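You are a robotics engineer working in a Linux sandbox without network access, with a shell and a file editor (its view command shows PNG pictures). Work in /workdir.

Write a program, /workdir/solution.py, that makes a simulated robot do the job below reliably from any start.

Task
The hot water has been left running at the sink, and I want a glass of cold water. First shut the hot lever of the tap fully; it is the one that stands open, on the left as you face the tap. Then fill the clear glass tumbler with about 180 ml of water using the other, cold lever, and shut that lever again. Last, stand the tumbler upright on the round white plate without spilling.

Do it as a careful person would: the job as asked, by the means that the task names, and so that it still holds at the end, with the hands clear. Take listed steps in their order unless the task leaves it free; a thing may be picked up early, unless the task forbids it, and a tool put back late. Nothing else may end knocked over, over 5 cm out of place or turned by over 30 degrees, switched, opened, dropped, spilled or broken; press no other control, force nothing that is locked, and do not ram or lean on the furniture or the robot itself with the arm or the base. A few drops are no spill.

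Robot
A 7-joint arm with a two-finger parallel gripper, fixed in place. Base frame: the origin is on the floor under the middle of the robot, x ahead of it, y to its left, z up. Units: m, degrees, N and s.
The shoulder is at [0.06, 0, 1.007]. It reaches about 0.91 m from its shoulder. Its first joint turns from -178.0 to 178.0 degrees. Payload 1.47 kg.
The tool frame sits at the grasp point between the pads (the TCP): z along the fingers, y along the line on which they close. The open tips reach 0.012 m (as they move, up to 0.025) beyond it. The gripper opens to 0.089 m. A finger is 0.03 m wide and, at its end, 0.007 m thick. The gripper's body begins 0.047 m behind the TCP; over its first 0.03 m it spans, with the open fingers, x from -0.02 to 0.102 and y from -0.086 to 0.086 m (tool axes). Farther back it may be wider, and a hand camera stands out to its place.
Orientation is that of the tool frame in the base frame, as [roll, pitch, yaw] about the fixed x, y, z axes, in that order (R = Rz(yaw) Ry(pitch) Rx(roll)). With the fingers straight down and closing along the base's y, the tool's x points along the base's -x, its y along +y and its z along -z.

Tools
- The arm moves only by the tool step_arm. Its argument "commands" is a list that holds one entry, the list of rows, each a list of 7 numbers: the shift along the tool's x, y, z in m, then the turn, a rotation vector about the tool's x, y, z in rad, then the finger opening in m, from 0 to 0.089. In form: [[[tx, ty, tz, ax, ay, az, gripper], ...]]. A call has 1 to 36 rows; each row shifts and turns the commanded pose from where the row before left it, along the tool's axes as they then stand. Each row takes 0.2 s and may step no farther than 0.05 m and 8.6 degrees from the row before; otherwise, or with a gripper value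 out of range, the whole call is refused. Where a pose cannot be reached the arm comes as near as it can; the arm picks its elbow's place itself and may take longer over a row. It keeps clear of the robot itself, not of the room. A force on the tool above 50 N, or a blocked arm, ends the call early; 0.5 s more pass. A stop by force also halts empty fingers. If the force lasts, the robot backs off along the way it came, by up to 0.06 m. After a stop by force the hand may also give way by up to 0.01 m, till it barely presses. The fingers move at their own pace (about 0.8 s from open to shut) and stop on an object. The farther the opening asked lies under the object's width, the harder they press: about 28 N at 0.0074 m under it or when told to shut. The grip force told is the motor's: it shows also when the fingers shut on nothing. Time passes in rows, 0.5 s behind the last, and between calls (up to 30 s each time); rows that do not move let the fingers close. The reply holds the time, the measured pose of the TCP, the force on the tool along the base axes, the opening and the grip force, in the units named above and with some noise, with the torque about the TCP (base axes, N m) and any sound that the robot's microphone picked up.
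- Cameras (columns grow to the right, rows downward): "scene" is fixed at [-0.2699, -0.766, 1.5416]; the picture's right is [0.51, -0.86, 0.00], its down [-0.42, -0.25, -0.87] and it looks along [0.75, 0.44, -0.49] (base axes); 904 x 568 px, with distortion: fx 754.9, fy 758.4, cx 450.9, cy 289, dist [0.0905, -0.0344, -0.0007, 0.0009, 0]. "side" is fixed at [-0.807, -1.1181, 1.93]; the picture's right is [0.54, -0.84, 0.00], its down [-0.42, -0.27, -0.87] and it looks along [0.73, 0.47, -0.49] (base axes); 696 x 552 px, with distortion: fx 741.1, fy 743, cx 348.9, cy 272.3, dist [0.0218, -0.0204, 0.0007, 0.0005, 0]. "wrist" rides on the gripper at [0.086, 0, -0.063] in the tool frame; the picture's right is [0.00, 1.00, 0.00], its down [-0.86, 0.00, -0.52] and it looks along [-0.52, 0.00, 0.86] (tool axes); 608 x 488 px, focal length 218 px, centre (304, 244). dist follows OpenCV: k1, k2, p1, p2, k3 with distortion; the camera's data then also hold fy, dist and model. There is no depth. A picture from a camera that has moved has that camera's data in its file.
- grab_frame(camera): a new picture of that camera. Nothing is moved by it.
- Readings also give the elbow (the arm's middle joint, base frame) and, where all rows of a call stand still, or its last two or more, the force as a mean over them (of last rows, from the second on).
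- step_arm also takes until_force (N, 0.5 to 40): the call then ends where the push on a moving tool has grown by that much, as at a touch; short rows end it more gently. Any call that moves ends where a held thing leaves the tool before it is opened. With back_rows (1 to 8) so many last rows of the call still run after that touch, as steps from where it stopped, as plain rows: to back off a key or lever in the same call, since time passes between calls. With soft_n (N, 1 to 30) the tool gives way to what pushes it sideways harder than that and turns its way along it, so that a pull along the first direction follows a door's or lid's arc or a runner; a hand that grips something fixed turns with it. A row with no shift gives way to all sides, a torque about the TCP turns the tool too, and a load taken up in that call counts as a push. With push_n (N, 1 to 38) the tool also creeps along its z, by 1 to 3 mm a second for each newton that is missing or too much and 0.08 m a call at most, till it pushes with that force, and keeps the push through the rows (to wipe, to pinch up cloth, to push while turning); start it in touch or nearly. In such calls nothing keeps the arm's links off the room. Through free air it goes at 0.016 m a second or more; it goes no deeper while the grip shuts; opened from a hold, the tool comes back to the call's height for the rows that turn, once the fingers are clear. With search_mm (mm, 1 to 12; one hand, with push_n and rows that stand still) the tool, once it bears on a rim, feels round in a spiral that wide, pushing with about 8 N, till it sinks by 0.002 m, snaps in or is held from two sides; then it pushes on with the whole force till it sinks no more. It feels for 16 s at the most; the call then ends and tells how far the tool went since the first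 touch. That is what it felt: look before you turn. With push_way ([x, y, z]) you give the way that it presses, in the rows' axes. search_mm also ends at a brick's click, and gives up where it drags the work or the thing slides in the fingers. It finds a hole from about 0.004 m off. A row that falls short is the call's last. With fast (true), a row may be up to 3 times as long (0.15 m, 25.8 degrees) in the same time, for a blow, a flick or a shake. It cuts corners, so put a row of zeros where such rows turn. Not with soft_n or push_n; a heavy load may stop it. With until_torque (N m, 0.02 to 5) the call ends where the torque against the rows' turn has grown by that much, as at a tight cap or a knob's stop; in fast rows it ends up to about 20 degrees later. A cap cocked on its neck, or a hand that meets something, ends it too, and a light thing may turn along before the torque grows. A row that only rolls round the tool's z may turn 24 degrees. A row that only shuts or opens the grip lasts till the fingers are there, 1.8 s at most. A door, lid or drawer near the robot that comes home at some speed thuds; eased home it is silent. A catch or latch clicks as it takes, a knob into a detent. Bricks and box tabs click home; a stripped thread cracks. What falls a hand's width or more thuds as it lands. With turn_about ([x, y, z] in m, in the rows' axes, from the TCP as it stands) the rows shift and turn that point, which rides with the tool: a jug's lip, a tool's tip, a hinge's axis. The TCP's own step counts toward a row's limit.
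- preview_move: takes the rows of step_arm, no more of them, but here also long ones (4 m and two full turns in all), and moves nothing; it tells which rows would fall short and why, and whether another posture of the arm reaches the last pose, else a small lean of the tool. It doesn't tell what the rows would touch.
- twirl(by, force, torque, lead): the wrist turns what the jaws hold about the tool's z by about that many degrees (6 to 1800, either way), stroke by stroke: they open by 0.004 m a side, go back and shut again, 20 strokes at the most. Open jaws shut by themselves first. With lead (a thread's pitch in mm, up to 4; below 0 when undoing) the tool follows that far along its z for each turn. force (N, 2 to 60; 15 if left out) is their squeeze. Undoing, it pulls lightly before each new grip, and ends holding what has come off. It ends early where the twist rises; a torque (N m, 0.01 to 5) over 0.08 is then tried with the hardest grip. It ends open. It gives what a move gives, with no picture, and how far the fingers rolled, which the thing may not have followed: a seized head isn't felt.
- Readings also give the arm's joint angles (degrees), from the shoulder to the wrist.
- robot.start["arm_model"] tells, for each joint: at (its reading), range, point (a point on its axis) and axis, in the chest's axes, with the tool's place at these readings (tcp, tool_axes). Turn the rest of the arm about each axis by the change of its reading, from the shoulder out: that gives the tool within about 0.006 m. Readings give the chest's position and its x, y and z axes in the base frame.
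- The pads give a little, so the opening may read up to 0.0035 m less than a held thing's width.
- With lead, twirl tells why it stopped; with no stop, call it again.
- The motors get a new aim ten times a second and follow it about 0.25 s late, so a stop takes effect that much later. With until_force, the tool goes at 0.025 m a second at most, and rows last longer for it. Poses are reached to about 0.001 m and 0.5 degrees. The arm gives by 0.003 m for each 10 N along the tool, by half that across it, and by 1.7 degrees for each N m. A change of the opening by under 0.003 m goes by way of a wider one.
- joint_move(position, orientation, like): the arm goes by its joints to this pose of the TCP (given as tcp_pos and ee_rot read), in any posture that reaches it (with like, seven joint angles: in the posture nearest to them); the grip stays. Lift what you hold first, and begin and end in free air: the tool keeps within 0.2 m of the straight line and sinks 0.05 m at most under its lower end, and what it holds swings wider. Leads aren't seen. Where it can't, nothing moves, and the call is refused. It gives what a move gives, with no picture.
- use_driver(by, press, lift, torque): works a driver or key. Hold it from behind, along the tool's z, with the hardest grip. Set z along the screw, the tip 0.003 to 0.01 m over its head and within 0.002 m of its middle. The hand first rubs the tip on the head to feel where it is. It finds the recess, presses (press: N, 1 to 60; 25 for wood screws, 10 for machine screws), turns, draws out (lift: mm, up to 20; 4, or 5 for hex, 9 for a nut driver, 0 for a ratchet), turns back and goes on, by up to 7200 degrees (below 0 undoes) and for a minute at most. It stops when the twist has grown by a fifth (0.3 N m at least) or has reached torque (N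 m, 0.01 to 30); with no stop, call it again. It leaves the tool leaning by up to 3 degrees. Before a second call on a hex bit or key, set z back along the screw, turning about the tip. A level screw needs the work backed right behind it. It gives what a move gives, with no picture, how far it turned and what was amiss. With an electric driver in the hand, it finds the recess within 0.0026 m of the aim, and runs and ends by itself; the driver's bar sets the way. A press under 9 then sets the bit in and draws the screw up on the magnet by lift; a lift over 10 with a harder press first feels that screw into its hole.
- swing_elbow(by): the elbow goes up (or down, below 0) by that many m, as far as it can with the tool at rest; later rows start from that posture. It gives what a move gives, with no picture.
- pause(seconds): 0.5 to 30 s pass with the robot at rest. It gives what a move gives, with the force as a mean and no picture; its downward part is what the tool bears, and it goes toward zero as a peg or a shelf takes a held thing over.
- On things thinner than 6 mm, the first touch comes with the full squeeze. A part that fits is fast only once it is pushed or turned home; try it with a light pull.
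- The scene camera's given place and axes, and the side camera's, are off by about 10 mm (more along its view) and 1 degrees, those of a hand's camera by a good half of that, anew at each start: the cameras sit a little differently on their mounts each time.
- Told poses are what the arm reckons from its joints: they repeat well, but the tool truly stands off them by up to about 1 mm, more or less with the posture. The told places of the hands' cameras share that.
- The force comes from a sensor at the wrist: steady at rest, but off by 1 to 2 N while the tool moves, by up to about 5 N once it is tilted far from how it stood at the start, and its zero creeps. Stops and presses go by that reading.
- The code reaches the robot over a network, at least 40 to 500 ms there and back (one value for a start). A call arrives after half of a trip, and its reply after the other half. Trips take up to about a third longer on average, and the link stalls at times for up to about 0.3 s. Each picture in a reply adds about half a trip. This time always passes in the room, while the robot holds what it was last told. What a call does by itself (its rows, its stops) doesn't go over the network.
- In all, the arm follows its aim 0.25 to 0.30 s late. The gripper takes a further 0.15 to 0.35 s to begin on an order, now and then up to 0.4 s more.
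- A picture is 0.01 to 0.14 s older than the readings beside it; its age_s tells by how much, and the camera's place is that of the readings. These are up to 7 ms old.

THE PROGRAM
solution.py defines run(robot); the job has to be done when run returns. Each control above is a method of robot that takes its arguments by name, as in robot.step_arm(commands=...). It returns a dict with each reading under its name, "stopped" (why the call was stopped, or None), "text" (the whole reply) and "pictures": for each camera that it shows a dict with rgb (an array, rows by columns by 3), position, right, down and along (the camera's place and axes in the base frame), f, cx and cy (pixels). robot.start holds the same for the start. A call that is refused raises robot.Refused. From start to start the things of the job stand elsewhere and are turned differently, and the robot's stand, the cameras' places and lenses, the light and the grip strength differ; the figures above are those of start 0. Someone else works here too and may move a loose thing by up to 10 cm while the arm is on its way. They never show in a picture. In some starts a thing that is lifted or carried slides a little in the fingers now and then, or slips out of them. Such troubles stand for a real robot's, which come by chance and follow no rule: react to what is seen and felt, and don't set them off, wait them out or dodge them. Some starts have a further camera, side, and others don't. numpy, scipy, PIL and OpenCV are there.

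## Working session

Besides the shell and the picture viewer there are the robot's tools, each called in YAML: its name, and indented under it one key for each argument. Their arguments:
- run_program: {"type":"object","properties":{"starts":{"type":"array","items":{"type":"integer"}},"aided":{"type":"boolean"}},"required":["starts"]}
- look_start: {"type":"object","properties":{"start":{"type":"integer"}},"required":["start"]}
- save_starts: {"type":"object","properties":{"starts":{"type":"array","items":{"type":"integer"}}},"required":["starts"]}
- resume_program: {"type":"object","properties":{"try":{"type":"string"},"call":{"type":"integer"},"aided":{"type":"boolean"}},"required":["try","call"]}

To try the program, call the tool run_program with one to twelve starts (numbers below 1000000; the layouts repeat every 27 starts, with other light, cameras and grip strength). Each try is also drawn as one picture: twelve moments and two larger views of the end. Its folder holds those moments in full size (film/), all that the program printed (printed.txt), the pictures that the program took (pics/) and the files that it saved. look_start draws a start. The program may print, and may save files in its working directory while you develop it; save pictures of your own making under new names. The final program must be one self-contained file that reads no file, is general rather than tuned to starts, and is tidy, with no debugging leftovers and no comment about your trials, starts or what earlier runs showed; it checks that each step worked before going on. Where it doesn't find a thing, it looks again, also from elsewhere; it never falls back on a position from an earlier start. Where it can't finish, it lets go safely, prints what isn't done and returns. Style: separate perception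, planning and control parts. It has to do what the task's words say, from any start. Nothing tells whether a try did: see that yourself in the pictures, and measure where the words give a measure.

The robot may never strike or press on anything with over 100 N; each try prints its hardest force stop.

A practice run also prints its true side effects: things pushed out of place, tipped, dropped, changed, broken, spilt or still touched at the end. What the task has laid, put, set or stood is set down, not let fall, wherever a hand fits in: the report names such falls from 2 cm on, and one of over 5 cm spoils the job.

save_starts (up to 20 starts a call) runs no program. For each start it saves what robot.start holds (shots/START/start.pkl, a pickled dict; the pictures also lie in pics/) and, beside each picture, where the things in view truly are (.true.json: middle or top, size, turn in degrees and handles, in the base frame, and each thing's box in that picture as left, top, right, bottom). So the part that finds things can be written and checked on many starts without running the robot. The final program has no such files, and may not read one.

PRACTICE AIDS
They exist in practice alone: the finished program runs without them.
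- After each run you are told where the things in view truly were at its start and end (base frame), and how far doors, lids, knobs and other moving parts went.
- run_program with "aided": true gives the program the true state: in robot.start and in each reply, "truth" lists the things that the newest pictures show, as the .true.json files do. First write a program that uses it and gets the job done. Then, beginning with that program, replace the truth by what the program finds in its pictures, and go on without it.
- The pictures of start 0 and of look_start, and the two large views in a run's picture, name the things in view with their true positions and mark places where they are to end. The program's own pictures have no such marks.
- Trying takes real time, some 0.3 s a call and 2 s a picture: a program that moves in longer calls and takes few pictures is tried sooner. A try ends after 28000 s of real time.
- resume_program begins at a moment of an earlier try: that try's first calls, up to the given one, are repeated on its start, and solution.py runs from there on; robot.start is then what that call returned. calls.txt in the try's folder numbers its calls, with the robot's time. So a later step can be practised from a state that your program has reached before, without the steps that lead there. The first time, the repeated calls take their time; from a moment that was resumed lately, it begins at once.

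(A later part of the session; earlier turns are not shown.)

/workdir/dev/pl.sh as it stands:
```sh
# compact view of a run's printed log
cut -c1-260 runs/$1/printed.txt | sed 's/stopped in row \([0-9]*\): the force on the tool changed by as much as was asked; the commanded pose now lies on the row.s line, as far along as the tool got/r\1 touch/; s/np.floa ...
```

run_program:
  starts: [217,219,221,222,223,225,227,235]
  aided: true

```text
start 217: the program ran to its end; ended at 329 s after 177 calls; force stops 0; side effects: none; picture: runs/015_start217/film.png
truly, at the start (base frame, m): hot tap middle [0.819, 0.023, 0.977], turned to 60.0 degrees (shut 0.0, open 85.0); tumbler middle [0.49, 0.39, 0.96], turned 0.0 degrees; plate top [0.698, 0.399, 0.92], turned -140.0 degrees
truly, at the end (base frame, m): hot tap middle [0.837, 0.023, 0.987], turned to -0.0 degrees (shut 0.0, open 85.0); tumbler middle [0.698, 0.399, 0.966], turned -39.0 degrees; plate top [0.698, 0.399, 0.92], turned -140.0 degrees; side plate middle [0.698, 0.399, 0.924], turned -140.0 degrees; table lamp middle [0.545, 0.755, 1.049], turned 0.0 degrees; lamp switch middle [0.545, 0.722, 0.945], slid to -0.0 (shut 0.0, open 0.003); left sink stopper middle [0.831, 0.146, 0.93], turned -90.0 degrees
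truly, parts that move: hot tap turns from 0 (shut) to 85 (open) degrees: 60 at the start, -0 to 60 on the way, -0 at the end; twin lever tap spout turns from 0 (shut) to 60 (open) degrees: 0 at the start, 0 to 0 on the way, 0 at the end; cold tap turns from 0 (shut) to 85 (open) degrees: 0 at the start, 0 to 23.5 on the way, -0 at the end; lamp switch slides from 0 (shut) to 3 (open) mm: -0 at the start, -0 to -0 on the way, -0 at the end
 as far along as the tool got [2.5, -1.3, -0.2] [-53  58  65  75 -24  26 -26]
    stopped 262.1 stopped in row 5: the force on the tool changed by as much as was asked; the commanded pose now lies on the row's line, as far along as the tool got [-0.2, -0.8, 0.2] [-52  58  64  75 -24  26 -26]
    press_home (array([ 0.0008, -0.0716,  1.0311]), 0.0129)
    jump (True, array([-108,    6,  136,   94,   -9,   76,   19]), array([-101,    7,  130,   94,  -10,   76,   19]))
    reach ((0.02, 8), 0.48, False)
30_read_lever 277.6 [-110    8  145  117  -75   47   92] [('hot ', -0.0, None), ('tumb', [0.49, 0.39, 0.96], 0), ('cold', -0.0, None)]
    find_plate [0.6986 0.399  0.914 ]
    find_lever 1.0
The glass holds about 179 ml.
    reach ((np.float64(27.185729735778494), -30), 1.17, False)
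31_close_in 290.1 [ -99   26  150  145 -117   32  118] [('hot ', -0.0, None), ('tumb', [0.49, 0.39, 0.96], 0)]
    find_plate [0.6961 0.3986 0.914 ]
    find_glass [0.4899 0.3897 0.914 ]
32_close_in 292.8 [ -95   12  144  144 -134   34  140] [('hot ', -0.0, None), ('tumb', [0.49, 0.39, 0.96], 0)]
    find_plate [0.696  0.3982 0.914 ]
    find_glass [0.49   0.3898 0.914 ]
33_close_in 297.4 [ -93   -2  137  130 -140   26  150] [('hot ', -0.0, None), ('tumb', [0.49, 0.39, 0.96], 0)]
    find_plate [0.697  0.3985 0.914 ]
34_check_hold 301.6 [ -92    0  137  130 -138   25  147] [('hot ', -0.0, None), ('tumb', [0.49, 0.39, 0.972], 0)]
    find_plate [0.6974 0.3986 0.914 ]
    check_hold (0.0019, 0.0787, 0.1)
35_check_hold 307.6 [ -99  -17  135  112 -121   18  141] [('hot ', -0.0, None), ('tumb', [0.586, 0.394, 0.991], 0)]
    find_plate [0.6974 0.3989 0.914 ]
    check_hold (0.0021, 0.0787, 0.2)
36_check_hold 313.4 [-109  -34  136   94  -87   16  119] [('hot ', -0.0, None), ('tumb', [0.682, 0.398, 0.992], 0)]
    find_plate None
    check_hold (0.002, 0.0787, 0.2)
37_check_hold 316.0 [-112  -37  137   90  -81   17  114] [('hot ', -0.0, None), ('tumb', [0.698, 0.399, 0.992], 0)]
    find_plate None
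    check_hold (0.002, 0.0787, 0.1)
    stopped 320.5 stopped in row 18: the force on the tool changed by as much as was asked; the commanded pose now lies on the row's line, as far along as the tool got [0.6, -0.2, -3.1] [-111  -40  136   90  -85   16  121]
    lower -0.0017
38_see_it_stand 327.5 [-96 -20 133 105 -85  27 113] [('hot ', -0.0, None), ('tumb', [0.698, 0.399, 0.966], 0)]
    find_plate [0.6983 0.3991 0.914 ]
    find_glass [0.6983 0.3993 0.92  ]
Done.
cpu 27.158191417 time 329.4

start 219: the program ran to its end; ended at 335 s after 156 calls; force stops 0; side effects: none; picture: runs/015_start219/film.png
truly, at the start (base frame, m): hot tap middle [0.634, 0.525, 0.977], turned to 60.0 degrees (shut 0.0, open 85.0); tumbler middle [0.142, 0.552, 0.96], turned 45.0 degrees; plate top [0.304, 0.777, 0.92], turned 166.0 degrees; twin lever tap spout middle [0.632, 0.432, 1.141], turned to 0.0 degrees (shut 0.0, open 60.0)
truly, at the end (base frame, m): hot tap middle [0.647, 0.537, 0.987], turned to 0.0 degrees (shut 0.0, open 85.0); tumbler middle [0.305, 0.778, 0.966], turned 5.0 degrees; plate top [0.304, 0.777, 0.92], turned 166.0 degrees; side plate middle [0.304, 0.777, 0.924], turned 166.0 degrees; left sink stopper middle [0.585, 0.59, 0.93], turned -45.0 degrees; twin lever tap spout middle [0.632, 0.432, 1.141], turned to -0.0 degrees (shut 0.0, open 60.0)
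truly, parts that move: hot tap turns from 0 (shut) to 85 (open) degrees: 60 at the start, 0 to 60 on the way, 0 at the end; twin lever tap spout turns from 0 (shut) to 60 (open) degrees: 0 at the start, 0 to 0 on the way, -0 at the end; cold tap turns from 0 (shut) to 85 (open) degrees: 0 at the start, 0 to 24 on the way, -0 at the end; lamp switch slides from 0 (shut) to 3 (open) mm: -0 at the start, -0 to -0 on the way, -0 at the end
9: the force on the tool changed by as much as was asked; the commanded pose now lies on the row's line, as far along as the tool got [1.2, 0.5, -0.4] [ 10  50  31  60  26  34 -55]
    stopped 256.3 stopped in row 5: the force on the tool changed by as much as was asked; the commanded pose now lies on the row's line, as far along as the tool got [-0.4, -0.4, -0.2] [ 11  50  30  60  26  35 -55]
    press_home (array([ 0.0048, -0.0712,  1.0321]), 0.0129)
    jump (True, array([23, -7, 35, 96,  3, 75,  4]), array([23, -7, 36, 96,  3, 75,  4]))
    reach ((0.02, -8), 1.51, True)
26_read_lever 271.3 [-10 -19  76 114 -48  41  86] [('hot ', 0.0, None), ('tumb', [0.142, 0.552, 0.96], 0), ('cold', -0.0, None)]
    find_plate [0.3045 0.7775 0.914 ]
    find_lever 0.5
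The glass holds about 180 ml.
    reach ((np.float64(96.59514064698345), 30), 0.79, False)
27_close_in 286.8 [  38    7   10  115   70   82 -120] [('hot ', 0.0, None), ('tumb', [0.142, 0.552, 0.96], 0)]
    find_plate None
    find_glass [0.1426 0.5521 0.914 ]
28_close_in 290.2 [  40   13   12  118   72   75 -129] [('hot ', 0.0, None), ('tumb', [0.142, 0.552, 0.96], 0)]
    find_plate None
    find_glass [0.1421 0.5527 0.914 ]
29_close_in 295.7 [  45   14   16  118   77   68 -127] [('hot ', 0.0, None), ('tumb', [0.142, 0.552, 0.96], 0)]
    find_plate None
30_check_hold 300.5 [  44   13   16  117   76   68 -126] [('hot ', 0.0, None), ('tumb', [0.142, 0.553, 0.971], 0)]
    find_plate None
    check_hold (0.0006, 0.0781, 0.5)
31_check_hold 306.9 [  47   22   17  107   83   55 -122] [('hot ', 0.0, None), ('tumb', [0.198, 0.63, 0.971], 0)]
    find_plate None
    check_hold (0.0008, 0.0781, 0.4)
32_check_hold 313.5 [  54   30   14   91   86   41 -114] [('hot ', 0.0, None), ('tumb', [0.254, 0.707, 0.991], 0)]
    find_plate [0.3046 0.778  0.914 ]
    check_hold (0.0004, 0.0781, 0.5)
33_check_hold 319.5 [  60   44   12   71   83   27 -104] [('hot ', 0.0, None), ('tumb', [0.304, 0.777, 0.991], 0)]
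    find_plate None
    check_hold (0.0005, 0.0781, 0.3)
    stopped 324.4 stopped in row 18: the force on the tool changed by as much as was asked; the commanded pose now lies on the row's line, as far along as the tool got [0.2, 0.2, -2.9] [  59   46   14   72   86   27 -108]
    lower -0.0002
34_see_it_stand 332.2 [  51   27   15   89   85   32 -106] [('hot ', 0.0, None), ('tumb', [0.305, 0.778, 0.966], 0)]
    find_plate [0.3047 0.777  0.914 ]
    find_glass [0.306 0.778 0.92 ]
Done.
cpu 24.754340364 time 334.4

start 221: the program ran to its end; ended at 400 s after 207 calls; force stops 1, the hardest at 50 N; side effects: none; picture: runs/015_start221/film.png
truly, at the start (base frame, m): hot tap middle [0.563, 0.525, 0.977], turned to 60.0 degrees (shut 0.0, open 85.0); tumbler middle [0.071, 0.552, 0.96], turned 45.0 degrees; plate top [0.149, 0.844, 0.92], turned 122.0 degrees; twin lever tap spout middle [0.561, 0.432, 1.141], turned to 0.0 degrees (shut 0.0, open 60.0)
truly, at the end (base frame, m): hot tap middle [0.576, 0.537, 0.987], turned to -0.0 degrees (shut 0.0, open 85.0); tumbler middle [0.152, 0.845, 0.966], turned -9.0 degrees; plate top [0.149, 0.844, 0.92], turned 122.0 degrees; side plate middle [0.149, 0.844, 0.924], turned 122.0 degrees; left sink stopper middle [0.403, 0.701, 0.93], turned -45.0 degrees; table lamp middle [-0.148, 0.849, 1.049], turned 45.0 degrees; lamp switch middle [-0.125, 0.825, 0.945], slid to -0.0 (shut 0.0, open 0.003)
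truly, parts that move: hot tap turns from 0 (shut) to 85 (open) degrees: 60 at the start, -0 to 60 on the way, -0 at the end; twin lever tap spout turns from 0 (shut) to 60 (open) degrees: 0 at the start, 0 to 0 on the way, 0 at the end; cold tap turns from 0 (shut) to 85 (open) degrees: 0 at the start, 0 to 19.6 on the way, -0 at the end; lamp switch slides from 0 (shut) to 3 (open) mm: -0 at the start, -0 to -0 on the way, -0 at the end
ong as the tool got [-0.4, 0.8, 0.6] [ 54  41 -39  73  74  54 -67]
    stopped 325.9 stopped in row 6: the force on the tool changed by as much as was asked; the commanded pose now lies on the row's line, as far along as the tool got [-1.5, 0.4, 0.4] [ 54  41 -39  72  74  54 -66]
    press_home (array([ 0.0088, -0.0708,  1.0314]), 0.0133)
    reach ((0.0, 0), 0.66, False)
35_read_lever 341.6 [ 30 -19  47 123 -54  45  89] [('hot ', -0.0, None), ('tumb', [0.072, 0.551, 0.96], 0), ('cold', -0.0, None)]
    find_plate None
    find_lever 1.5
The glass holds about 183 ml.
    reach ((np.float64(103.69795481984987), 30), 1.06, False)
36_close_in 355.3 [  68    6  -14  116   72   84 -121] [('hot ', -0.0, None), ('tumb', [0.072, 0.551, 0.96], 0)]
    find_plate [0.1485 0.8439 0.914 ]
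    find_glass [0.0717 0.5517 0.914 ]
37_close_in 357.9 [  74   12  -17  120   77   80 -131] [('hot ', -0.0, None), ('tumb', [0.072, 0.551, 0.96], 0)]
    find_plate [0.1495 0.8421 0.914 ]
    find_glass [0.0718 0.5519 0.914 ]
38_close_in 362.4 [  78   13  -12  119   81   73 -129] [('hot ', -0.0, None), ('tumb', [0.072, 0.551, 0.96], 0)]
    find_plate None
39_check_hold 366.4 [  78   12  -12  119   81   73 -127] [('hot ', -0.0, None), ('tumb', [0.073, 0.552, 0.972], 0)]
    find_plate None
    check_hold (0.001, 0.0789, 1.6)
40_check_hold 372.1 [  78   21   -9  106   89   62 -122] [('hot ', -0.0, None), ('tumb', [0.097, 0.644, 0.972], 0)]
    find_plate [0.1495 0.8436 0.914 ]
    check_hold (0.0011, 0.0789, 2.3)
41_check_hold 378.0 [  82   32  -10   89   93   51 -112] [('hot ', -0.0, None), ('tumb', [0.122, 0.736, 0.989], 1)]
    find_plate [0.149  0.8441 0.914 ]
    check_hold (0.0039, 0.0783, 0.8)
42_check_hold 383.8 [  85   48  -12   64   94   39 -100] [('hot ', -0.0, None), ('tumb', [0.147, 0.829, 0.99], 1)]
    find_plate None
    check_hold (0.0033, 0.0783, 0.9)
43_check_hold 386.3 [ 86  52 -13  58  93  37 -96] [('hot ', -0.0, None), ('tumb', [0.151, 0.845, 0.989], 1)]
    find_plate None
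    check_hold (0.0036, 0.0783, 0.5)
    stopped 390.2 stopped in row 16: the force on the tool changed by as much as was asked; the commanded pose now lies on the row's line, as far along as the tool got [0.2, -0.5, -2.1] [ 85  53 -11  58  94  37 -99]
    lower 0.0006
44_see_it_stand 398.1 [  81   33  -10   80   91   40 -101] [('hot ', -0.0, None), ('tumb', [0.152, 0.845, 0.966], 0)]
    find_plate [0.1486 0.8437 0.914 ]
    find_glass [0.1515 0.8448 0.92  ]
Done.
cpu 31.692988971 time 399.8

start 222: the program ran to its end; ended at 356 s after 183 calls; force stops 0; side effects: none; picture: runs/015_start222/film.png
truly, at the start (base frame, m): hot tap middle [0.454, -0.563, 0.977], turned to 60.0 degrees (shut 0.0, open 85.0); tumbler middle [0.481, -0.071, 0.96], turned -45.0 degrees; plate top [0.829, -0.092, 0.92], turned -134.0 degrees
truly, at the end (base frame, m): hot tap middle [0.467, -0.576, 0.987], turned to 0.0 degrees (shut 0.0, open 85.0); tumbler middle [0.831, -0.094, 0.966], turned -70.0 degrees; plate top [0.829, -0.092, 0.92], turned -134.0 degrees; side plate middle [0.829, -0.092, 0.924], turned -134.0 degrees; table lamp middle [0.778, 0.149, 1.049], turned -45.0 degrees; lamp switch middle [0.754, 0.125, 0.945], slid to -0.0 (shut 0.0, open 0.003); left sink stopper middle [0.623, -0.411, 0.93], turned -135.0 degrees; bread maker warm key middle [1.095, 0.058, 1.21], slid to -0.0 (shut 0.0, open 0.002); bread maker lid middle [0.994, 0.227, 1.185], turned to -0.0 degrees (shut 0.0, open 90.0)
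truly, parts that move: hot tap turns from 0 (shut) to 85 (open) degrees: 60 at the start, -0 to 60 on the way, 0 at the end; twin lever tap spout turns from 0 (shut) to 60 (open) degrees: 0 at the start, 0 to 0 on the way, -0 at the end; cold tap turns from 0 (shut) to 85 (open) degrees: 0 at the start, 0 to 21.1 on the way, -0 at the end; lamp switch slides from 0 (shut) to 3 (open) mm: -0 at the start, -0 to -0 on the way, -0 at the end; bread maker warm key slides from 0 (shut) to 2 (open) mm: -0 at the start, -0 to -0 on the way, -0 at the end; bread maker lid turns from 0 (shut) to 90 (open) degrees: -0 at the start, -0 to -0 on the way, -0 at the end
far along as the tool got [-0.1, -0.1, -0.4] [ -53    0   19  133   80   72 -130]
31_check_hold 293.7 [ -53    0   19  133   80   72 -129] [('hot ', 0.0, None), ('tumb', [0.539, -0.078, 0.96], 0)]
    find_plate [ 0.8318 -0.0964  0.914 ]
    check_hold (0.0147, 0.0784, 1.1)
    stopped 295.5 stopped in row 4: the force on the tool changed by as much as was asked; the commanded pose now lies on the row's line, as far along as the tool got [0.2, -0.1, 0.0] [ -53    0   19  133   80   71 -129]
    lower -0.0016
    reach ((np.float64(96.04590838833357), 45), 0.43, False)
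32_close_in 310.3 [ -56   -4    8  126   69   87 -124] [('hot ', 0.0, None), ('tumb', [0.539, -0.078, 0.96], 0)]
    find_plate [ 0.833  -0.0956  0.914 ]
    find_glass [ 0.5419 -0.0797  0.914 ]
33_close_in 313.2 [ -53    3    9  131   71   80 -133] [('hot ', 0.0, None), ('tumb', [0.539, -0.078, 0.96], 0)]
    find_plate [ 0.8322 -0.0957  0.914 ]
    find_glass [ 0.5419 -0.0794  0.914 ]
34_close_in 318.0 [ -48    3   13  131   78   73 -132] [('hot ', 0.0, None), ('tumb', [0.539, -0.078, 0.96], 0)]
    find_plate [ 0.8315 -0.0959  0.914 ]
35_check_hold 322.2 [ -48    2   13  131   77   73 -130] [('hot ', 0.0, None), ('tumb', [0.54, -0.078, 0.971], 0)]
    find_plate [ 0.8319 -0.0958  0.914 ]
    check_hold (0.0014, 0.078, 0.7)
36_check_hold 328.0 [ -47   14   21  117   80   62 -125] [('hot ', 0.0, None), ('tumb', [0.634, -0.082, 0.972], 0)]
    find_plate [ 0.8314 -0.0955  0.914 ]
    check_hold (0.0016, 0.078, 0.8)
37_check_hold 334.1 [ -40   25   22   99   78   52 -117] [('hot ', 0.0, None), ('tumb', [0.728, -0.087, 0.992], 0)]
    find_plate None
    check_hold (0.0013, 0.078, 0.5)
38_check_hold 340.0 [ -31   40   20   77   73   44 -106] [('hot ', 0.0, None), ('tumb', [0.822, -0.091, 0.992], 0)]
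    find_plate None
    check_hold (0.001, 0.078, 1.0)
39_check_hold 342.5 [ -30   42   19   74   72   44 -105] [('hot ', 0.0, None), ('tumb', [0.831, -0.094, 0.992], 0)]
    find_plate None
    check_hold (0.0011, 0.078, 1.0)
    stopped 347.1 stopped in row 18: the force on the tool changed by as much as was asked; the commanded pose now lies on the row's line, as far along as the tool got [0.2, -0.2, -2.4] [ -30   44   20   75   73   43 -108]
    lower -0.0012
40_see_it_stand 354.5 [ -39   30   19   85   72   52 -105] [('hot ', 0.0, None), ('tumb', [0.831, -0.094, 0.966], 0)]
    find_plate [ 0.8304 -0.0947  0.914 ]
    find_glass [ 0.8323 -0.097   0.92  ]
Done.
cpu 27.567782227000002 time 356.4

start 223: the program ran to its end; ended at 361 s after 173 calls; force stops 0; side effects: none; picture: runs/015_start223/film.png
truly, at the start (base frame, m): hot tap middle [0.454, -0.563, 0.977], turned to 60.0 degrees (shut 0.0, open 85.0); tumbler middle [0.481, -0.071, 0.96], turned -45.0 degrees; plate top [0.781, -0.274, 0.92], turned 39.0 degrees; twin lever tap spout middle [0.362, -0.561, 1.141], turned to 0.0 degrees (shut 0.0, open 60.0)
truly, at the end (base frame, m): hot tap middle [0.467, -0.576, 0.987], turned to -0.0 degrees (shut 0.0, open 85.0); tumbler middle [0.429, -0.157, 0.963], turned -54.0 degrees; plate top [0.781, -0.274, 0.92], turned 39.0 degrees; twin lever tap spout middle [0.362, -0.561, 1.141], turned to 0.0 degrees (shut 0.0, open 60.0); left sink stopper middle [0.631, -0.403, 0.93], turned -135.0 degrees
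truly, parts that move: hot tap turns from 0 (shut) to 85 (open) degrees: 60 at the start, -0 to 60 on the way, -0 at the end; twin lever tap spout turns from 0 (shut) to 60 (open) degrees: 0 at the start, 0 to 0 on the way, 0 at the end; cold tap turns from 0 (shut) to 85 (open) degrees: 0 at the start, 0 to 21.6 on the way, 0 at the end; lamp switch slides from 0 (shut) to 3 (open) mm: -0 at the start, -0 to -0 on the way, -0 at the end
5 128 -44  85  43] [('hot ', -0.0, None), ('tumb', [0.429, -0.157, 0.963], 5)]
    find_plate [ 0.7806 -0.2737  0.914 ]
    find_glass [ 0.4327 -0.1537  0.914 ]
    reach ((np.float64(-22.454672644410934), -15), 1.32, False)
27_close_in 278.6 [  0 -37  22 154 -63  71 115] [('hot ', -0.0, None), ('tumb', [0.429, -0.157, 0.963], 5)]
    find_plate [ 0.7812 -0.2748  0.914 ]
    find_glass None
    reach ((0.02, -8), 0.26, False)
28_search 286.4 [ 13 -63 -15 128 -44  85  43] [('hot ', -0.0, None), ('tumb', [0.429, -0.157, 0.963], 5)]
    find_plate [ 0.7813 -0.2739  0.914 ]
    find_glass [ 0.433  -0.1537  0.914 ]
    reach ((np.float64(-22.42932848407117), -15), 1.32, False)
29_close_in 296.0 [ -1 -37  23 154 -62  70 114] [('hot ', -0.0, None), ('tumb', [0.429, -0.157, 0.963], 5)]
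    find_plate [ 0.7807 -0.2746  0.914 ]
    find_glass None
    reach ((0.02, -8), 0.26, False)
30_search 303.6 [ 12 -63 -15 128 -43  84  42] [('hot ', -0.0, None), ('tumb', [0.429, -0.157, 0.963], 5)]
    find_plate [ 0.7805 -0.2739  0.914 ]
    find_glass [ 0.4327 -0.1536  0.914 ]
    reach ((np.float64(-22.436246305949023), -15), 1.32, False)
31_close_in 312.8 [ -1 -37  23 154 -62  70 114] [('hot ', -0.0, None), ('tumb', [0.429, -0.157, 0.963], 5)]
    find_plate [ 0.7808 -0.2746  0.914 ]
    find_glass None
Trouble: the glass cannot be gripped.
    jump (True, array([-31, -33,   7, 129, -29,  76,  44]), array([-30, -32,   7, 128, -29,  76,  44]))
    jump (True, array([-61, -24,  -5, 114,   1,  77, -11]), array([-59, -24,  -7, 114,   1,  77, -11]))
    jump (True, array([-91, -15, -18,  99,  32,  77, -66]), array([-88, -15, -21,  99,  31,  77, -66]))
    reach ((20, 34, 0), 1.9, True)
    stopped 337.1 stopped in row 9: the force on the tool changed by as much as was asked; the commanded pose now lies on the row's line, as far along as the tool got [0.8, 0.2, 0.2] [-68  33  -9  78  68  51 -84]
    stopped 339.3 stopped in row 6: the force on the tool changed by as much as was asked; the commanded pose now lies on the row's line, as far along as the tool got [-0.3, 5.1, 0.6] [-68  33  -9  78  68  51 -83]
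    press_home (array([ 0.0024, -0.072 ,  1.0323]), 0.0129)
    reach ((0.02, 0), 1.33, False)
32_read_lever 357.2 [-90 -58  55 144  30  21  16] [('hot ', -0.0, None), ('tumb', [0.429, -0.157, 0.963], 5), ('cold', 0.0, None)]
    find_plate [ 0.7808 -0.2741  0.914 ]
    find_lever -0.5
Not done: draw the cold water; stand the glass on the plate
cpu 51.916521235999994 time 360.9

start 225: the program ran to its end; ended at 339 s after 179 calls; force stops 0; side effects: none; picture: runs/015_start225/film.png
truly, at the start (base frame, m): hot tap middle [0.454, -0.634, 0.977], turned to 60.0 degrees (shut 0.0, open 85.0); tumbler middle [0.481, -0.141, 0.96], turned -45.0 degrees; plate top [0.794, -0.258, 0.92], turned 100.0 degrees; twin lever tap spout middle [0.362, -0.631, 1.141], turned to 0.0 degrees (shut 0.0, open 60.0)
truly, at the end (base frame, m): hot tap middle [0.467, -0.646, 0.987], turned to -0.0 degrees (shut 0.0, open 85.0); tumbler middle [0.798, -0.261, 0.966], turned -88.0 degrees; plate top [0.794, -0.258, 0.92], turned 100.0 degrees; side plate middle [0.794, -0.258, 0.924], turned 100.0 degrees; left sink stopper middle [0.614, -0.491, 0.93], turned -135.0 degrees; table lamp middle [0.778, 0.078, 1.049], turned -45.0 degrees; lamp switch middle [0.754, 0.055, 0.945], slid to -0.0 (shut 0.0, open 0.003)
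truly, parts that move: hot tap turns from 0 (shut) to 85 (open) degrees: 60 at the start, 0 to 60 on the way, -0 at the end; twin lever tap spout turns from 0 (shut) to 60 (open) degrees: 0 at the start, 0 to 0 on the way, 0 at the end; cold tap turns from 0 (shut) to 85 (open) degrees: 0 at the start, 0 to 23 on the way, -0 at the end; lamp switch slides from 0 (shut) to 3 (open) mm: -0 at the start, -0 to -0 on the way, -0 at the end; bread maker warm key slides from 0 (shut) to 2 (open) mm: -0 at the start, -0 to -0 on the way, -0 at the end
7  63  59 -72]
    stopped 262.7 stopped in row 5: the force on the tool changed by as much as was asked; the commanded pose now lies on the row's line, as far along as the tool got [-1.9, 4.8, 0.2] [-73  53  -9  47  63  60 -72]
    press_home (array([ 0.0003, -0.0725,  1.0319]), 0.0129)
    reach ((-0.02, -8), 0.51, False)
30_read_lever 278.9 [-92 -51  51 143   7  20  35] [('hot ', -0.0, None), ('tumb', [0.482, -0.139, 0.96], 0)]
    find_plate None
    find_lever -0.5
The glass holds about 181 ml.
    reach ((np.float64(86.37346016142637), 30), 0.69, False)
31_close_in 292.4 [ -42  -10  -18  133   64   87 -124] [('hot ', -0.0, None), ('tumb', [0.482, -0.139, 0.96], 0)]
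    find_plate None
    find_glass [ 0.4831 -0.1415  0.914 ]
32_close_in 295.1 [ -40   -3  -18  137   69   82 -135] [('hot ', -0.0, None), ('tumb', [0.482, -0.139, 0.96], 0)]
    find_plate [ 0.8003 -0.26    0.914 ]
    find_glass [ 0.4828 -0.1417  0.914 ]
33_close_in 300.0 [ -35   -4  -12  139   76   74 -133] [('hot ', -0.0, None), ('tumb', [0.482, -0.139, 0.96], 0)]
    find_plate [ 0.7992 -0.2602  0.914 ]
34_check_hold 304.2 [ -35   -5  -12  138   75   74 -131] [('hot ', -0.0, None), ('tumb', [0.484, -0.14, 0.971], 0)]
    find_plate [ 0.7977 -0.2603  0.914 ]
    check_hold (0.0013, 0.0784, 1.0)
35_check_hold 309.9 [ -31    5   -9  127   86   64 -128] [('hot ', -0.0, None), ('tumb', [0.574, -0.174, 0.971], 0)]
    find_plate [ 0.7961 -0.2606  0.914 ]
    check_hold (0.0013, 0.0784, 1.3)
36_check_hold 316.0 [ -27   14   -6  112   93   54 -122] [('hot ', -0.0, None), ('tumb', [0.664, -0.208, 0.991], 1)]
    find_plate [ 0.7958 -0.2596  0.914 ]
    check_hold (0.0022, 0.0775, 0.3)
37_check_hold 321.7 [ -23   27   -5   94   98   41 -116] [('hot ', -0.0, None), ('tumb', [0.754, -0.243, 0.992], 2)]
    find_plate None
    check_hold (0.0022, 0.0775, 0.4)
38_check_hold 325.6 [ -21   35   -5   83   98   35 -110] [('hot ', -0.0, None), ('tumb', [0.798, -0.259, 0.992], 2)]
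    find_plate None
    check_hold (0.0021, 0.0775, 0.5)
    stopped 330.0 stopped in row 18: the force on the tool changed by as much as was asked; the commanded pose now lies on the row's line, as far along as the tool got [-0.1, -0.4, -2.7] [ -22   37   -5   83  101   36 -114]
    lower -0.0011
39_see_it_stand 337.0 [ -25   20   -7   98   94   40 -110] [('hot ', -0.0, None), ('tumb', [0.798, -0.261, 0.966], 0)]
    find_plate [ 0.795  -0.2597  0.914 ]
    find_glass [ 0.7982 -0.2628  0.92  ]
Done.
cpu 27.89279232 time 338.8

start 227: the program ran to its end; ended at 398 s after 171 calls; force stops 0; side effects: none; picture: runs/015_start227/film.png
truly, at the start (base frame, m): hot tap middle [0.634, 0.525, 0.977], turned to 60.0 degrees (shut 0.0, open 85.0); tumbler middle [0.142, 0.552, 0.96], turned 45.0 degrees; plate top [0.292, 0.781, 0.92], turned 9.0 degrees; table lamp middle [-0.078, 0.849, 1.049], turned 45.0 degrees; lamp switch middle [-0.054, 0.825, 0.945], slid to -0.0 (shut 0.0, open 0.003)
truly, at the end (base frame, m): hot tap middle [0.647, 0.537, 0.987], turned to -0.0 degrees (shut 0.0, open 85.0); tumbler middle [0.292, 0.781, 0.966], turned 7.0 degrees; plate top [0.292, 0.781, 0.92], turned 9.0 degrees; side plate middle [0.292, 0.781, 0.924], turned 9.0 degrees; twin lever tap spout middle [0.632, 0.432, 1.141], turned to -0.0 degrees (shut 0.0, open 60.0); left sink stopper middle [0.627, 0.548, 0.93], turned -45.0 degrees; lamp switch middle [-0.054, 0.825, 0.945], slid to -0.0 (shut 0.0, open 0.003); table lamp middle [-0.078, 0.849, 1.049], turned 45.0 degrees
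truly, parts that move: hot tap turns from 0 (shut) to 85 (open) degrees: 60 at the start, -0 to 60 on the way, -0 at the end; lamp switch slides from 0 (shut) to 3 (open) mm: -0 at the start, -0 to -0 on the way, -0 at the end; twin lever tap spout turns from 0 (shut) to 60 (open) degrees: 0 at the start, 0 to 0 on the way, -0 at the end; cold tap turns from 0 (shut) to 85 (open) degrees: 0 at the start, 0 to 25.3 on the way, 0 at the end
 as much as was asked; the commanded pose now lies on the row's line, as far along as the tool got [2.1, 2.9, 1.1] [ 10  50  31  60  27  34 -56]
    stopped 314.6 stopped in row 6: the force on the tool changed by as much as was asked; the commanded pose now lies on the row's line, as far along as the tool got [-4.3, -2.1, 2.1] [ 10  51  31  59  26  35 -56]
    press_home (array([ 0.0044, -0.0713,  1.0311]), 0.0123)
    jump (True, array([24, -7, 35, 96,  3, 75,  4]), array([24, -6, 36, 95,  2, 75,  4]))
    reach ((0.02, -8), 1.52, True)
27_read_lever 331.0 [-10 -19  76 114 -48  41  86] [('hot ', -0.0, None), ('tumb', [0.142, 0.553, 0.96], 0), ('cold', 0.0, None)]
    find_plate [0.2905 0.7819 0.914 ]
    find_lever 0.5
The glass holds about 180 ml.
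    reach ((np.float64(96.61076743845766), 30), 0.79, False)
28_close_in 346.8 [  38    7   10  115   70   81 -121] [('hot ', -0.0, None), ('tumb', [0.142, 0.553, 0.96], 0)]
    find_plate [0.2907 0.7803 0.914 ]
    find_glass [0.1413 0.5521 0.914 ]
29_close_in 350.6 [  40   13   12  119   73   75 -129] [('hot ', -0.0, None), ('tumb', [0.142, 0.553, 0.96], 0)]
    find_plate None
    find_glass [0.1408 0.5524 0.914 ]
30_close_in 356.2 [  45   14   16  118   77   68 -128] [('hot ', -0.0, None), ('tumb', [0.142, 0.553, 0.96], 0)]
    find_plate None
31_check_hold 361.8 [  44   13   17  118   77   68 -126] [('hot ', -0.0, None), ('tumb', [0.142, 0.553, 0.971], 0)]
    find_plate None
    check_hold (0.0015, 0.0783, 1.7)
32_check_hold 368.6 [  48   22   18  106   83   54 -121] [('hot ', -0.0, None), ('tumb', [0.195, 0.633, 0.971], 0)]
    find_plate None
    check_hold (0.0016, 0.0783, 1.8)
33_check_hold 375.7 [  54   31   15   91   86   39 -114] [('hot ', -0.0, None), ('tumb', [0.247, 0.713, 0.992], 0)]
    find_plate [0.2903 0.7811 0.914 ]
    check_hold (0.0012, 0.0783, 0.3)
34_check_hold 381.9 [  61   43   13   72   82   27 -103] [('hot ', -0.0, None), ('tumb', [0.291, 0.781, 0.992], 0)]
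    find_plate None
    check_hold (0.0013, 0.0783, 0.7)
    stopped 387.1 stopped in row 18: the force on the tool changed by as much as was asked; the commanded pose now lies on the row's line, as far along as the tool got [-0.4, 0.2, -1.9] [  60   45   15   72   85   26 -108]
    lower -0.0014
35_see_it_stand 395.6 [  51   27   16   90   84   32 -106] [('hot ', -0.0, None), ('tumb', [0.292, 0.781, 0.966], 0)]
    find_plate [0.2904 0.7812 0.914 ]
    find_glass [0.2903 0.7807 0.92  ]
Done.
cpu 27.537058346000002 time 398.1

start 235: the program ran to its end; ended at 477 s after 211 calls; force stops 0; side effects: none; picture: runs/015_start235/film.png
truly, at the start (base frame, m): hot tap middle [0.454, -0.634, 0.977], turned to 60.0 degrees (shut 0.0, open 85.0); tumbler middle [0.481, -0.141, 0.96], turned -45.0 degrees; plate top [0.796, -0.213, 0.92], turned 51.0 degrees
truly, at the end (base frame, m): hot tap middle [0.467, -0.646, 0.987], turned to -0.0 degrees (shut 0.0, open 85.0); tumbler middle [0.797, -0.213, 0.966], turned -65.0 degrees; plate top [0.796, -0.213, 0.92], turned 51.0 degrees; side plate middle [0.796, -0.213, 0.924], turned 51.0 degrees; table lamp middle [0.778, 0.078, 1.049], turned -45.0 degrees; lamp switch middle [0.754, 0.055, 0.945], slid to -0.0 (shut 0.0, open 0.003); bread maker warm key middle [1.095, -0.012, 1.21], slid to -0.0 (shut 0.0, open 0.002); left sink stopper middle [0.526, -0.579, 0.93], turned -135.0 degrees
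truly, parts that move: hot tap turns from 0 (shut) to 85 (open) degrees: 60 at the start, -0 to 60 on the way, -0 at the end; twin lever tap spout turns from 0 (shut) to 60 (open) degrees: 0 at the start, 0 to 0 on the way, -0 at the end; cold tap turns from 0 (shut) to 85 (open) degrees: 0 at the start, 0 to 24.4 on the way, -0 at the end; lamp switch slides from 0 (shut) to 3 (open) mm: -0 at the start, -0 to -0 on the way, -0 at the end; bread maker warm key slides from 0 (shut) to 2 (open) mm: -0 at the start, -0 to -0 on the way, -0 at the end
 383.6 stopped in row 5: the force on the tool changed by as much as was asked; the commanded pose now lies on the row's line, as far along as the tool got [-0.9, 6.8, 2.3] [-77  53   1  46  55  56 -70]
    press_home (array([ 0.0059, -0.0714,  1.0328]), 0.0125)
    reach ((-0.02, -8), 0.5, False)
34_read_lever 402.4 [-96 -56  53 143  22  21  24] [('hot ', -0.0, None), ('tumb', [0.485, -0.137, 0.96], 0)]
    find_plate None
    find_lever -1.0
The glass holds about 183 ml.
    reach ((np.float64(87.11874536950951), 45), 0.67, False)
35_close_in 417.9 [ -52  -10   -9  132   65   89 -125] [('hot ', -0.0, None), ('tumb', [0.485, -0.137, 0.96], 0)]
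    find_plate [ 0.795  -0.2125  0.914 ]
    find_glass [ 0.4848 -0.1366  0.914 ]
36_close_in 422.6 [ -50   -3   -8  137   69   82 -134] [('hot ', -0.0, None), ('tumb', [0.485, -0.137, 0.96], 0)]
    find_plate [ 0.7946 -0.2121  0.914 ]
    find_glass [ 0.4854 -0.136   0.914 ]
37_close_in 428.4 [ -44   -4   -2  139   76   75 -133] [('hot ', -0.0, None), ('tumb', [0.485, -0.137, 0.96], 0)]
    find_plate [ 0.7953 -0.2129  0.914 ]
38_check_hold 433.9 [ -44   -5   -3  138   76   76 -131] [('hot ', -0.0, None), ('tumb', [0.486, -0.137, 0.972], 0)]
    find_plate [ 0.7956 -0.213   0.914 ]
    check_hold (0.0014, 0.0785, 1.3)
39_check_hold 441.0 [ -39    7    1  124   83   67 -127] [('hot ', -0.0, None), ('tumb', [0.579, -0.161, 0.972], 0)]
    find_plate [ 0.7961 -0.2125  0.914 ]
    check_hold (0.0018, 0.0785, 0.9)
40_check_hold 448.4 [ -40   18    8  107   84   58 -120] [('hot ', -0.0, None), ('tumb', [0.671, -0.183, 0.992], 0)]
    find_plate [ 0.797  -0.2126  0.914 ]
    check_hold (0.0017, 0.0785, 1.0)
41_check_hold 455.2 [ -35   32    8   88   83   51 -113] [('hot ', -0.0, None), ('tumb', [0.76, -0.204, 0.992], 1)]
    find_plate None
    check_hold (0.0015, 0.0785, 1.3)
42_check_hold 459.9 [ -32   39    8   78   80   49 -108] [('hot ', -0.0, None), ('tumb', [0.796, -0.213, 0.992], 0)]
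    find_plate None
    check_hold (0.0016, 0.0785, 1.3)
    stopped 465.2 stopped in row 18: the force on the tool changed by as much as was asked; the commanded pose now lies on the row's line, as far along as the tool got [0.9, -0.8, -2.4] [ -33   41    9   78   82   48 -111]
    lower -0.0008
43_see_it_stand 474.2 [ -40   27    6   88   79   56 -107] [('hot ', -0.0, None), ('tumb', [0.797, -0.213, 0.966], 0)]
    find_plate [ 0.7963 -0.2129  0.914 ]
    find_glass [ 0.7972 -0.2126  0.92  ]
Done.
cpu 30.926045431000002 time 477.0
```

```bash
cd /workdir; sh dev/pl.sh 015_start223 | cut -c1-150 | head -75; grep -E "^[0-9]+_" runs/015_start223/printed.txt | sed 's/\[ *[-0-9 ]*\] //' | cut -c1-140 | sed -n 6,22p
```

```text
 find_sink (([ 0.4 , -0.648]), -43.5, 1.39)
 jump (True, ([-21, -45, -10, 105, -23, 102, 80]), ([-23, -44, -10, 106, -22, 102, 78]))
 jump (True, ([ 12, -68, -18, 127, -45, 86, 36]), ([ 12, -68, -18, 127, -45, 86, 36]))
 reach ((0.02, -8), 1.51, True)
1_survey 7.0 [ 11 -68 -18 127 -45 86 36] 
 find_sink (([ 0.43 , -0.618]), -45.0, 1.46)
 fit_sink (([ 0.4206, -0.6209]), -45.07, ([ 0.0012, 0.0021, -0.0015]), 0.92)
 reach ((-0.02, 8), 0.54, False)
2_survey 15.9 [ 6 -48 -20 147 -78 53 82] 
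 reach ((0.02, -8), 0.36, False)
3_survey 25.3 [ 6 -70 -45 100 -56 87 -1] 
 jump (True, ([-23, -43, -55, 101, -12, 71, -35]), ([-25, -41, -55, 101, -10, 71, -37]))
 reach ((-0.02, -8), 1.34, True)
4_survey 32.1 [ 1 -54 -80 111 -8 35 -53] 
 fit_sink (([ 0.4222, -0.6207]), -44.95, ([ 0.0004, 0.0023, -0.0009]), 0.95)
 find_swivel 0.0
 find_lever 59.5
 find_lever 0.5
 find_glass [ 0.481 -0.0705 0.914 ]
 jump (True, ([ 36, -47, -42, 113, -38, 91, 31]), ([ 33, -45, -41, 113, -36, 89, 30]))
 reach ((30, 34, 12), 2.54, True)
 stopped 54.5 r18 touch [-0.2, -2.8, 0.8] [ 76 -45 -105 98 -106 58 78]
 stopped 56.7 r6 touch [-0.6, 1.0, -0.1] [ 76 -45 -105 98 -105 58 78]
 press_home (([0.007 , 0.0683, 1.0318]), 0.014)
 jump (True, ([ 12, -48, -49, 106, -29, 84, 1]), ([ 11, -47, -49, 106, -28, 84, 0]))
 jump (True, ([-23, -43, -55, 101, -12, 71, -35]), ([-25, -41, -55, 101, -10, 71, -37]))
 reach ((-0.02, -8), 1.21, True)
5_read_lever 73.8 [ 2 -54 -80 111 -7 35 -54] 
 find_lever 0.5
 reach ((20, 34, 0), 0.67, False)
 jump (True, ([ 36, -47, -42, 113, -38, 91, 31]), ([ 33, -45, -41, 113, -35, 89, 30]))
 reach ((-0.02, 8), 1.28, True)
6_read_lever 105.2 [ 11 -49 -23 147 -80 57 84] 
 find_lever 20.5
 reach (((-9.54279008913604), -15), 1.35, False)
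7_close_in 117.1 [ 16 -31 17 151 -67 71 117] 
 find_glass [ 0.4808 -0.0707 0.914 ]
8_close_in 120.7 [ 12 -22 17 155 -76 66 131] 
 find_glass [ 0.4813 -0.0713 0.914 ]
9_close_in 126.3 [ 6 -18 10 153 -87 59 131] 
10_check_hold 131.4 [ 6 -20 10 152 -86 59 129] check_hold (0.0014, 0.0784, 0.1)
11_check_hold 138.0 [ 0 -30 2 160 -91 55 126] check_hold (0.0016, 0.0784, 0.1)
 stopped 140.2 r2 touch [0.0, 0.2, 0.4] [ -1 -30 1 161 -92 55 126]
12_check_hold 141.6 [ -1 -30 1 161 -92 55 126] check_hold (0.0109, 0.0791, 2.4)
 stopped 143.9 r4 touch [0.3, 0.2, 1.2] [ -1 -30 2 161 -92 55 126]
 lower 0.0021
 reach (((-23.264214324317347), -15), 1.17, False)
13_close_in 159.7 [ 6 -35 17 154 -65 74 116] 
 find_glass None
 reach ((0.02, -8), 0.27, False)
14_search 167.3 [ 17 -64 -16 127 -46 88 45] 
 find_glass [ 0.4326 -0.1538 0.914 ]
 reach (((-22.467845553935664), -15), 1.32, False)
15_close_in 176.7 [ 6 -35 18 154 -64 74 116] 
 find_glass None
 reach ((0.02, -8), 0.26, False)
16_search 184.4 [ 17 -63 -16 127 -46 87 45] 
 find_glass [ 0.4326 -0.1538 0.914 ]
 reach (((-22.46423670734109), -15), 1.31, False)
17_close_in 193.6 [ 5 -35 18 154 -64 73 116] 
 find_glass None
 reach ((0.02, -8), 0.26, False)
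18_search 201.3 [ 16 -63 -16 127 -45 87 44] 
 find_glass [ 0.4326 -0.1537 0.914 ]
 reach (((-22.45322836497466), -15), 1.31, False)
19_close_in 210.4 [ 4 -36 19 154 -64 73 115] 
 find_glass None
 reach ((0.02, -8), 0.26, False)
20_search 218.4 [ 15 -63 -16 127 -44 86 44] 
 find_glass [ 0.4325 -0.1536 0.914 ]
 reach (((-22.441158457067754), -15), 1.32, False)
21_close_in 227.3 [ 3 -36 20 154 -63 72 115] 
 find_glass None
Trouble: the glass cannot be gripped.
 reach ((0.02, -8), 0.26, False)
6_read_lever 105.2 [('hot ', -0.0, None), ('tumb', [0.481, -0.071, 0.96], 0)]
7_close_in 117.1 [('hot ', -0.0, None), ('tumb', [0.481, -0.071, 0.96], 0)]
8_close_in 120.7 [('hot ', -0.0, None), ('tumb', [0.481, -0.071, 0.96], 0)]
9_close_in 126.3 [('hot ', -0.0, None), ('tumb', [0.481, -0.071, 0.96], 0)]
10_check_hold 131.4 [('hot ', -0.0, None), ('tumb', [0.481, -0.071, 0.971], 0)]
11_check_hold 138.0 [('hot ', -0.0, None), ('tumb', [0.432, -0.153, 0.972], 0)]
12_check_hold 141.6 [('hot ', -0.0, None), ('tumb', [0.427, -0.159, 0.963], 2)]
13_close_in 159.7 [('hot ', -0.0, None), ('tumb', [0.429, -0.157, 0.963], 5)]
14_search 167.3 [('hot ', -0.0, None), ('tumb', [0.429, -0.157, 0.963], 5)]
15_close_in 176.7 [('hot ', -0.0, None), ('tumb', [0.429, -0.157, 0.963], 5)]
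16_search 184.4 [('hot ', -0.0, None), ('tumb', [0.429, -0.157, 0.963], 5)]
17_close_in 193.6 [('hot ', -0.0, None), ('tumb', [0.429, -0.157, 0.963], 5)]
18_search 201.3 [('hot ', -0.0, None), ('tumb', [0.429, -0.157, 0.963], 5)]
19_close_in 210.4 [('hot ', -0.0, None), ('tumb', [0.429, -0.157, 0.963], 5)]
20_search 218.4 [('hot ', -0.0, None), ('tumb', [0.429, -0.157, 0.963], 5)]
21_close_in 227.3 [('hot ', -0.0, None), ('tumb', [0.429, -0.157, 0.963], 5)]
22_search 234.9 [('hot ', -0.0, None), ('tumb', [0.429, -0.157, 0.963], 5)]
```

```bash
cd /workdir && sh dev/pl.sh 015_start221 | cut -c1-250 | head -90
```

```text
 find_sink (([0.598, 0.462]), 43.5, 1.31)
 reach ((0.0, 8), 0.41, False)
1_survey 8.4 [ 36 -56 20 127 20 67 -3] 
 find_sink (([0.622, 0.486]), 45.0, 1.74)
 fit_sink (([0.6199, 0.4925]), 44.78, ([-0.0024, 0.0033, 0.0114]), 0.92)
 jump (True, ([ 56, -11, 13, 101, -1, 75, 14]), ([ 55, -11, 14, 101, -1, 75, 14]))
 reach ((-0.02, 8), 1.34, True)
2_survey 16.3 [ 30 -29 44 131 -46 31 79] 
 reach ((0.02, -8), 0.14, False)
3_survey 24.5 [ 44 -37 -25 118 -4 58 -18] 
 reach ((-0.02, 0), 0.37, False)
4_survey 29.4 [ 87 -41 -70 124 15 28 -64] 
 fit_sink (([0.62 , 0.4936]), 45.06, ([-0.0014, 0.0041, 0.0112]), 0.94)
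 find_swivel 0.0
 find_lever 60.5
 find_lever 1.0
 find_glass [0.07 0.5513 0.914 ]
 jump (True, ([ 98, -12, -24, 101, -10, 76, 21]), ([ 93, -12, -20, 101, -9, 75, 20]))
 reach ((30, 34, 12), 3.35, True)
 stopped 51.3 r19 touch [3.3, -0.1, -1.5] [ 59 31 -7 83 -62 37 77]
 stopped 53.0 r6 touch [-0.1, -3.2, -1.5] [ 59 31 -7 83 -62 37 76]
 press_home (([0.0047, 0.0689, 1.0325]), 0.0139)
 reach ((-0.02, 0), 0.4, False)
5_read_lever 67.6 [ 93 -53 -72 125 -8 27 -48] 
 find_lever 0.5
 reach ((20, 34, 0), 1.18, False)
 reach ((-0.02, 8), 0.64, False)
6_read_lever 97.5 [ 52 -22 27 130 -58 40 86] 
 find_lever 19.0
 reach (((88.90065414767048), 30), 1.48, False)
7_close_in 109.1 [ 119 -16 -55 133 72 54 -117] 
 find_glass [0.0708 0.5517 0.914 ]
8_close_in 111.8 [ 122 0 -60 135 88 63 -132] 
 find_glass [0.071 0.5523 0.914 ]
9_close_in 116.4 [ 127 8 -58 130 97 63 -130] 
10_check_hold 120.3 [ 128 6 -58 129 95 61 -128] check_hold (0.0002, 0.0783, 1.1)
 stopped 123.2 r7 touch [-0.2, -0.5, 0.1] [ 126 -3 -58 135 94 53 -130]
11_check_hold 124.3 [ 126 -3 -58 135 94 53 -130] check_hold (0.0134, 0.0795, 2.2)
 stopped 125.9 r4 touch [-0.4, -0.2, 0.5] [ 126 -3 -58 135 94 53 -130]
 lower -0.0014
 reach (((84.78887723695333), 30), 1.18, False)
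12_close_in 138.6 [ 114 -23 -53 137 68 51 -115] 
 find_glass [0.108 0.529 0.914]
13_close_in 141.2 [ 121 -8 -62 139 84 58 -131] 
 find_glass [0.0479 0.5759 0.914 ]
 reach (((91.13720675315403), 30), 1.2, False)
14_close_in 151.2 [ 120 -8 -54 129 77 59 -118] 
 find_glass [0.0485 0.575 0.914 ]
15_close_in 153.9 [ 123 7 -58 130 92 67 -130] 
 find_glass [0.0485 0.5756 0.914 ]
16_close_in 158.7 [ 124 13 -53 125 99 64 -128] 
17_check_hold 162.7 [ 124 11 -53 125 97 63 -126] check_hold (0.0007, 0.0777, 1.8)
18_check_hold 168.4 [ 121 -6 -54 136 94 49 -130] check_hold (0.0004, 0.0777, 2.8)
19_check_hold 174.2 [ 117 -21 -56 144 92 35 -132] check_hold (0.0008, 0.0777, 0.9)
20_check_hold 179.9 [ 106 -29 -55 148 91 27 -132] check_hold (0.0008, 0.0777, 1.6)
21_check_hold 185.6 [ 99 -32 -57 148 92 22 -134] check_hold (0.0004, 0.0777, 1.8)
22_check_hold 191.4 [ 95 -30 -62 144 96 20 -137] check_hold (-0.0004, 0.0777, 1.5)
23_check_hold 194.3 [ 95 -30 -65 143 97 20 -138] check_hold (0.0, 0.0777, 1.5)
 dip 3.0
24_check_hold 202.6 [ 96 -30 -65 143 97 20 -138] check_hold (0.0001, 0.0777, 1.6)
 water_volume 39.34899745403941
 dip 8.44
25_check_hold 213.7 [ 96 -30 -65 143 97 20 -138] check_hold (0.0001, 0.0777, 1.4)
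 water_volume 120.76343242725093
 dip 4.32
26_check_hold 223.5 [ 96 -30 -65 143 97 20 -138] check_hold (-0.0001, 0.0777, 1.4)
 water_volume 183.08867608077304
27_check_hold 224.8 [ 96 -30 -65 143 97 20 -138] check_hold (-0.0001, 0.0777, 1.4)
28_check_hold 230.6 [ 97 -32 -59 148 91 22 -134] check_hold (0.0001, 0.0777, 1.4)
29_check_hold 236.3 [ 104 -31 -56 148 89 26 -132] check_hold (0.0006, 0.0777, 1.9)
30_check_hold 242.0 [ 114 -24 -56 146 89 33 -131] check_hold (0.0003, 0.0777, 1.9)
31_check_hold 247.8 [ 124 -12 -58 139 91 45 -130] check_hold (0.0023, 0.0768, 0.3)
32_check_hold 253.4 [ 126 5 -56 130 95 60 -128] check_hold (0.0025, 0.0768, 0.2)
 stopped 256.1 r9 touch [0.1, -0.5, -3.3] [ 129 8 -60 130 97 62 -129]
 lower -0.0006
33_see_it_stand 263.1 [ 122 -18 -57 133 70 53 -115] 
 find_glass [0.0719 0.5513 0.914 ]
 reach ((20, 34, 0), 1.3, False)
 stopped 286.4 r7 touch [-0.1, 0.0, 1.2] [ 55 43 -40 73 87 52 -73]
 press_home (([ 0.0268, -0.0652, 1.0317]), 0.0023)
 reach ((0.0, 0), 0.67, False)
34_read_lever 303.5 [ 28 -21 48 124 -52 43 88] 
 find_lever 1.5
 reach ((20, 42, 0), 1.28, False)
 stopped 322.4 stopped in row 4: the force on the tool passed its limit at 50 N (the readings are from after the stop); the commanded pose is now the measured one [-0.1, -0.2, -0.4] [ 55 40 -39 73 75 55 -67]
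 stopped 324.1 r6 touch [-0.4, 0.8, 0.6] [ 54 41 -39 73 74 54 -67]
 stopped 325.9 r6 touch [-1.5, 0.4, 0.4] [ 54 41 -39 72 74 54 -66]
 press_home (([ 0.0088, -0.0708, 1.0314]), 0.0133)
 reach ((0.0, 0), 0.66, False)
35_read_lever 341.6 [ 30 -19 47 123 -54 45 89] 
```

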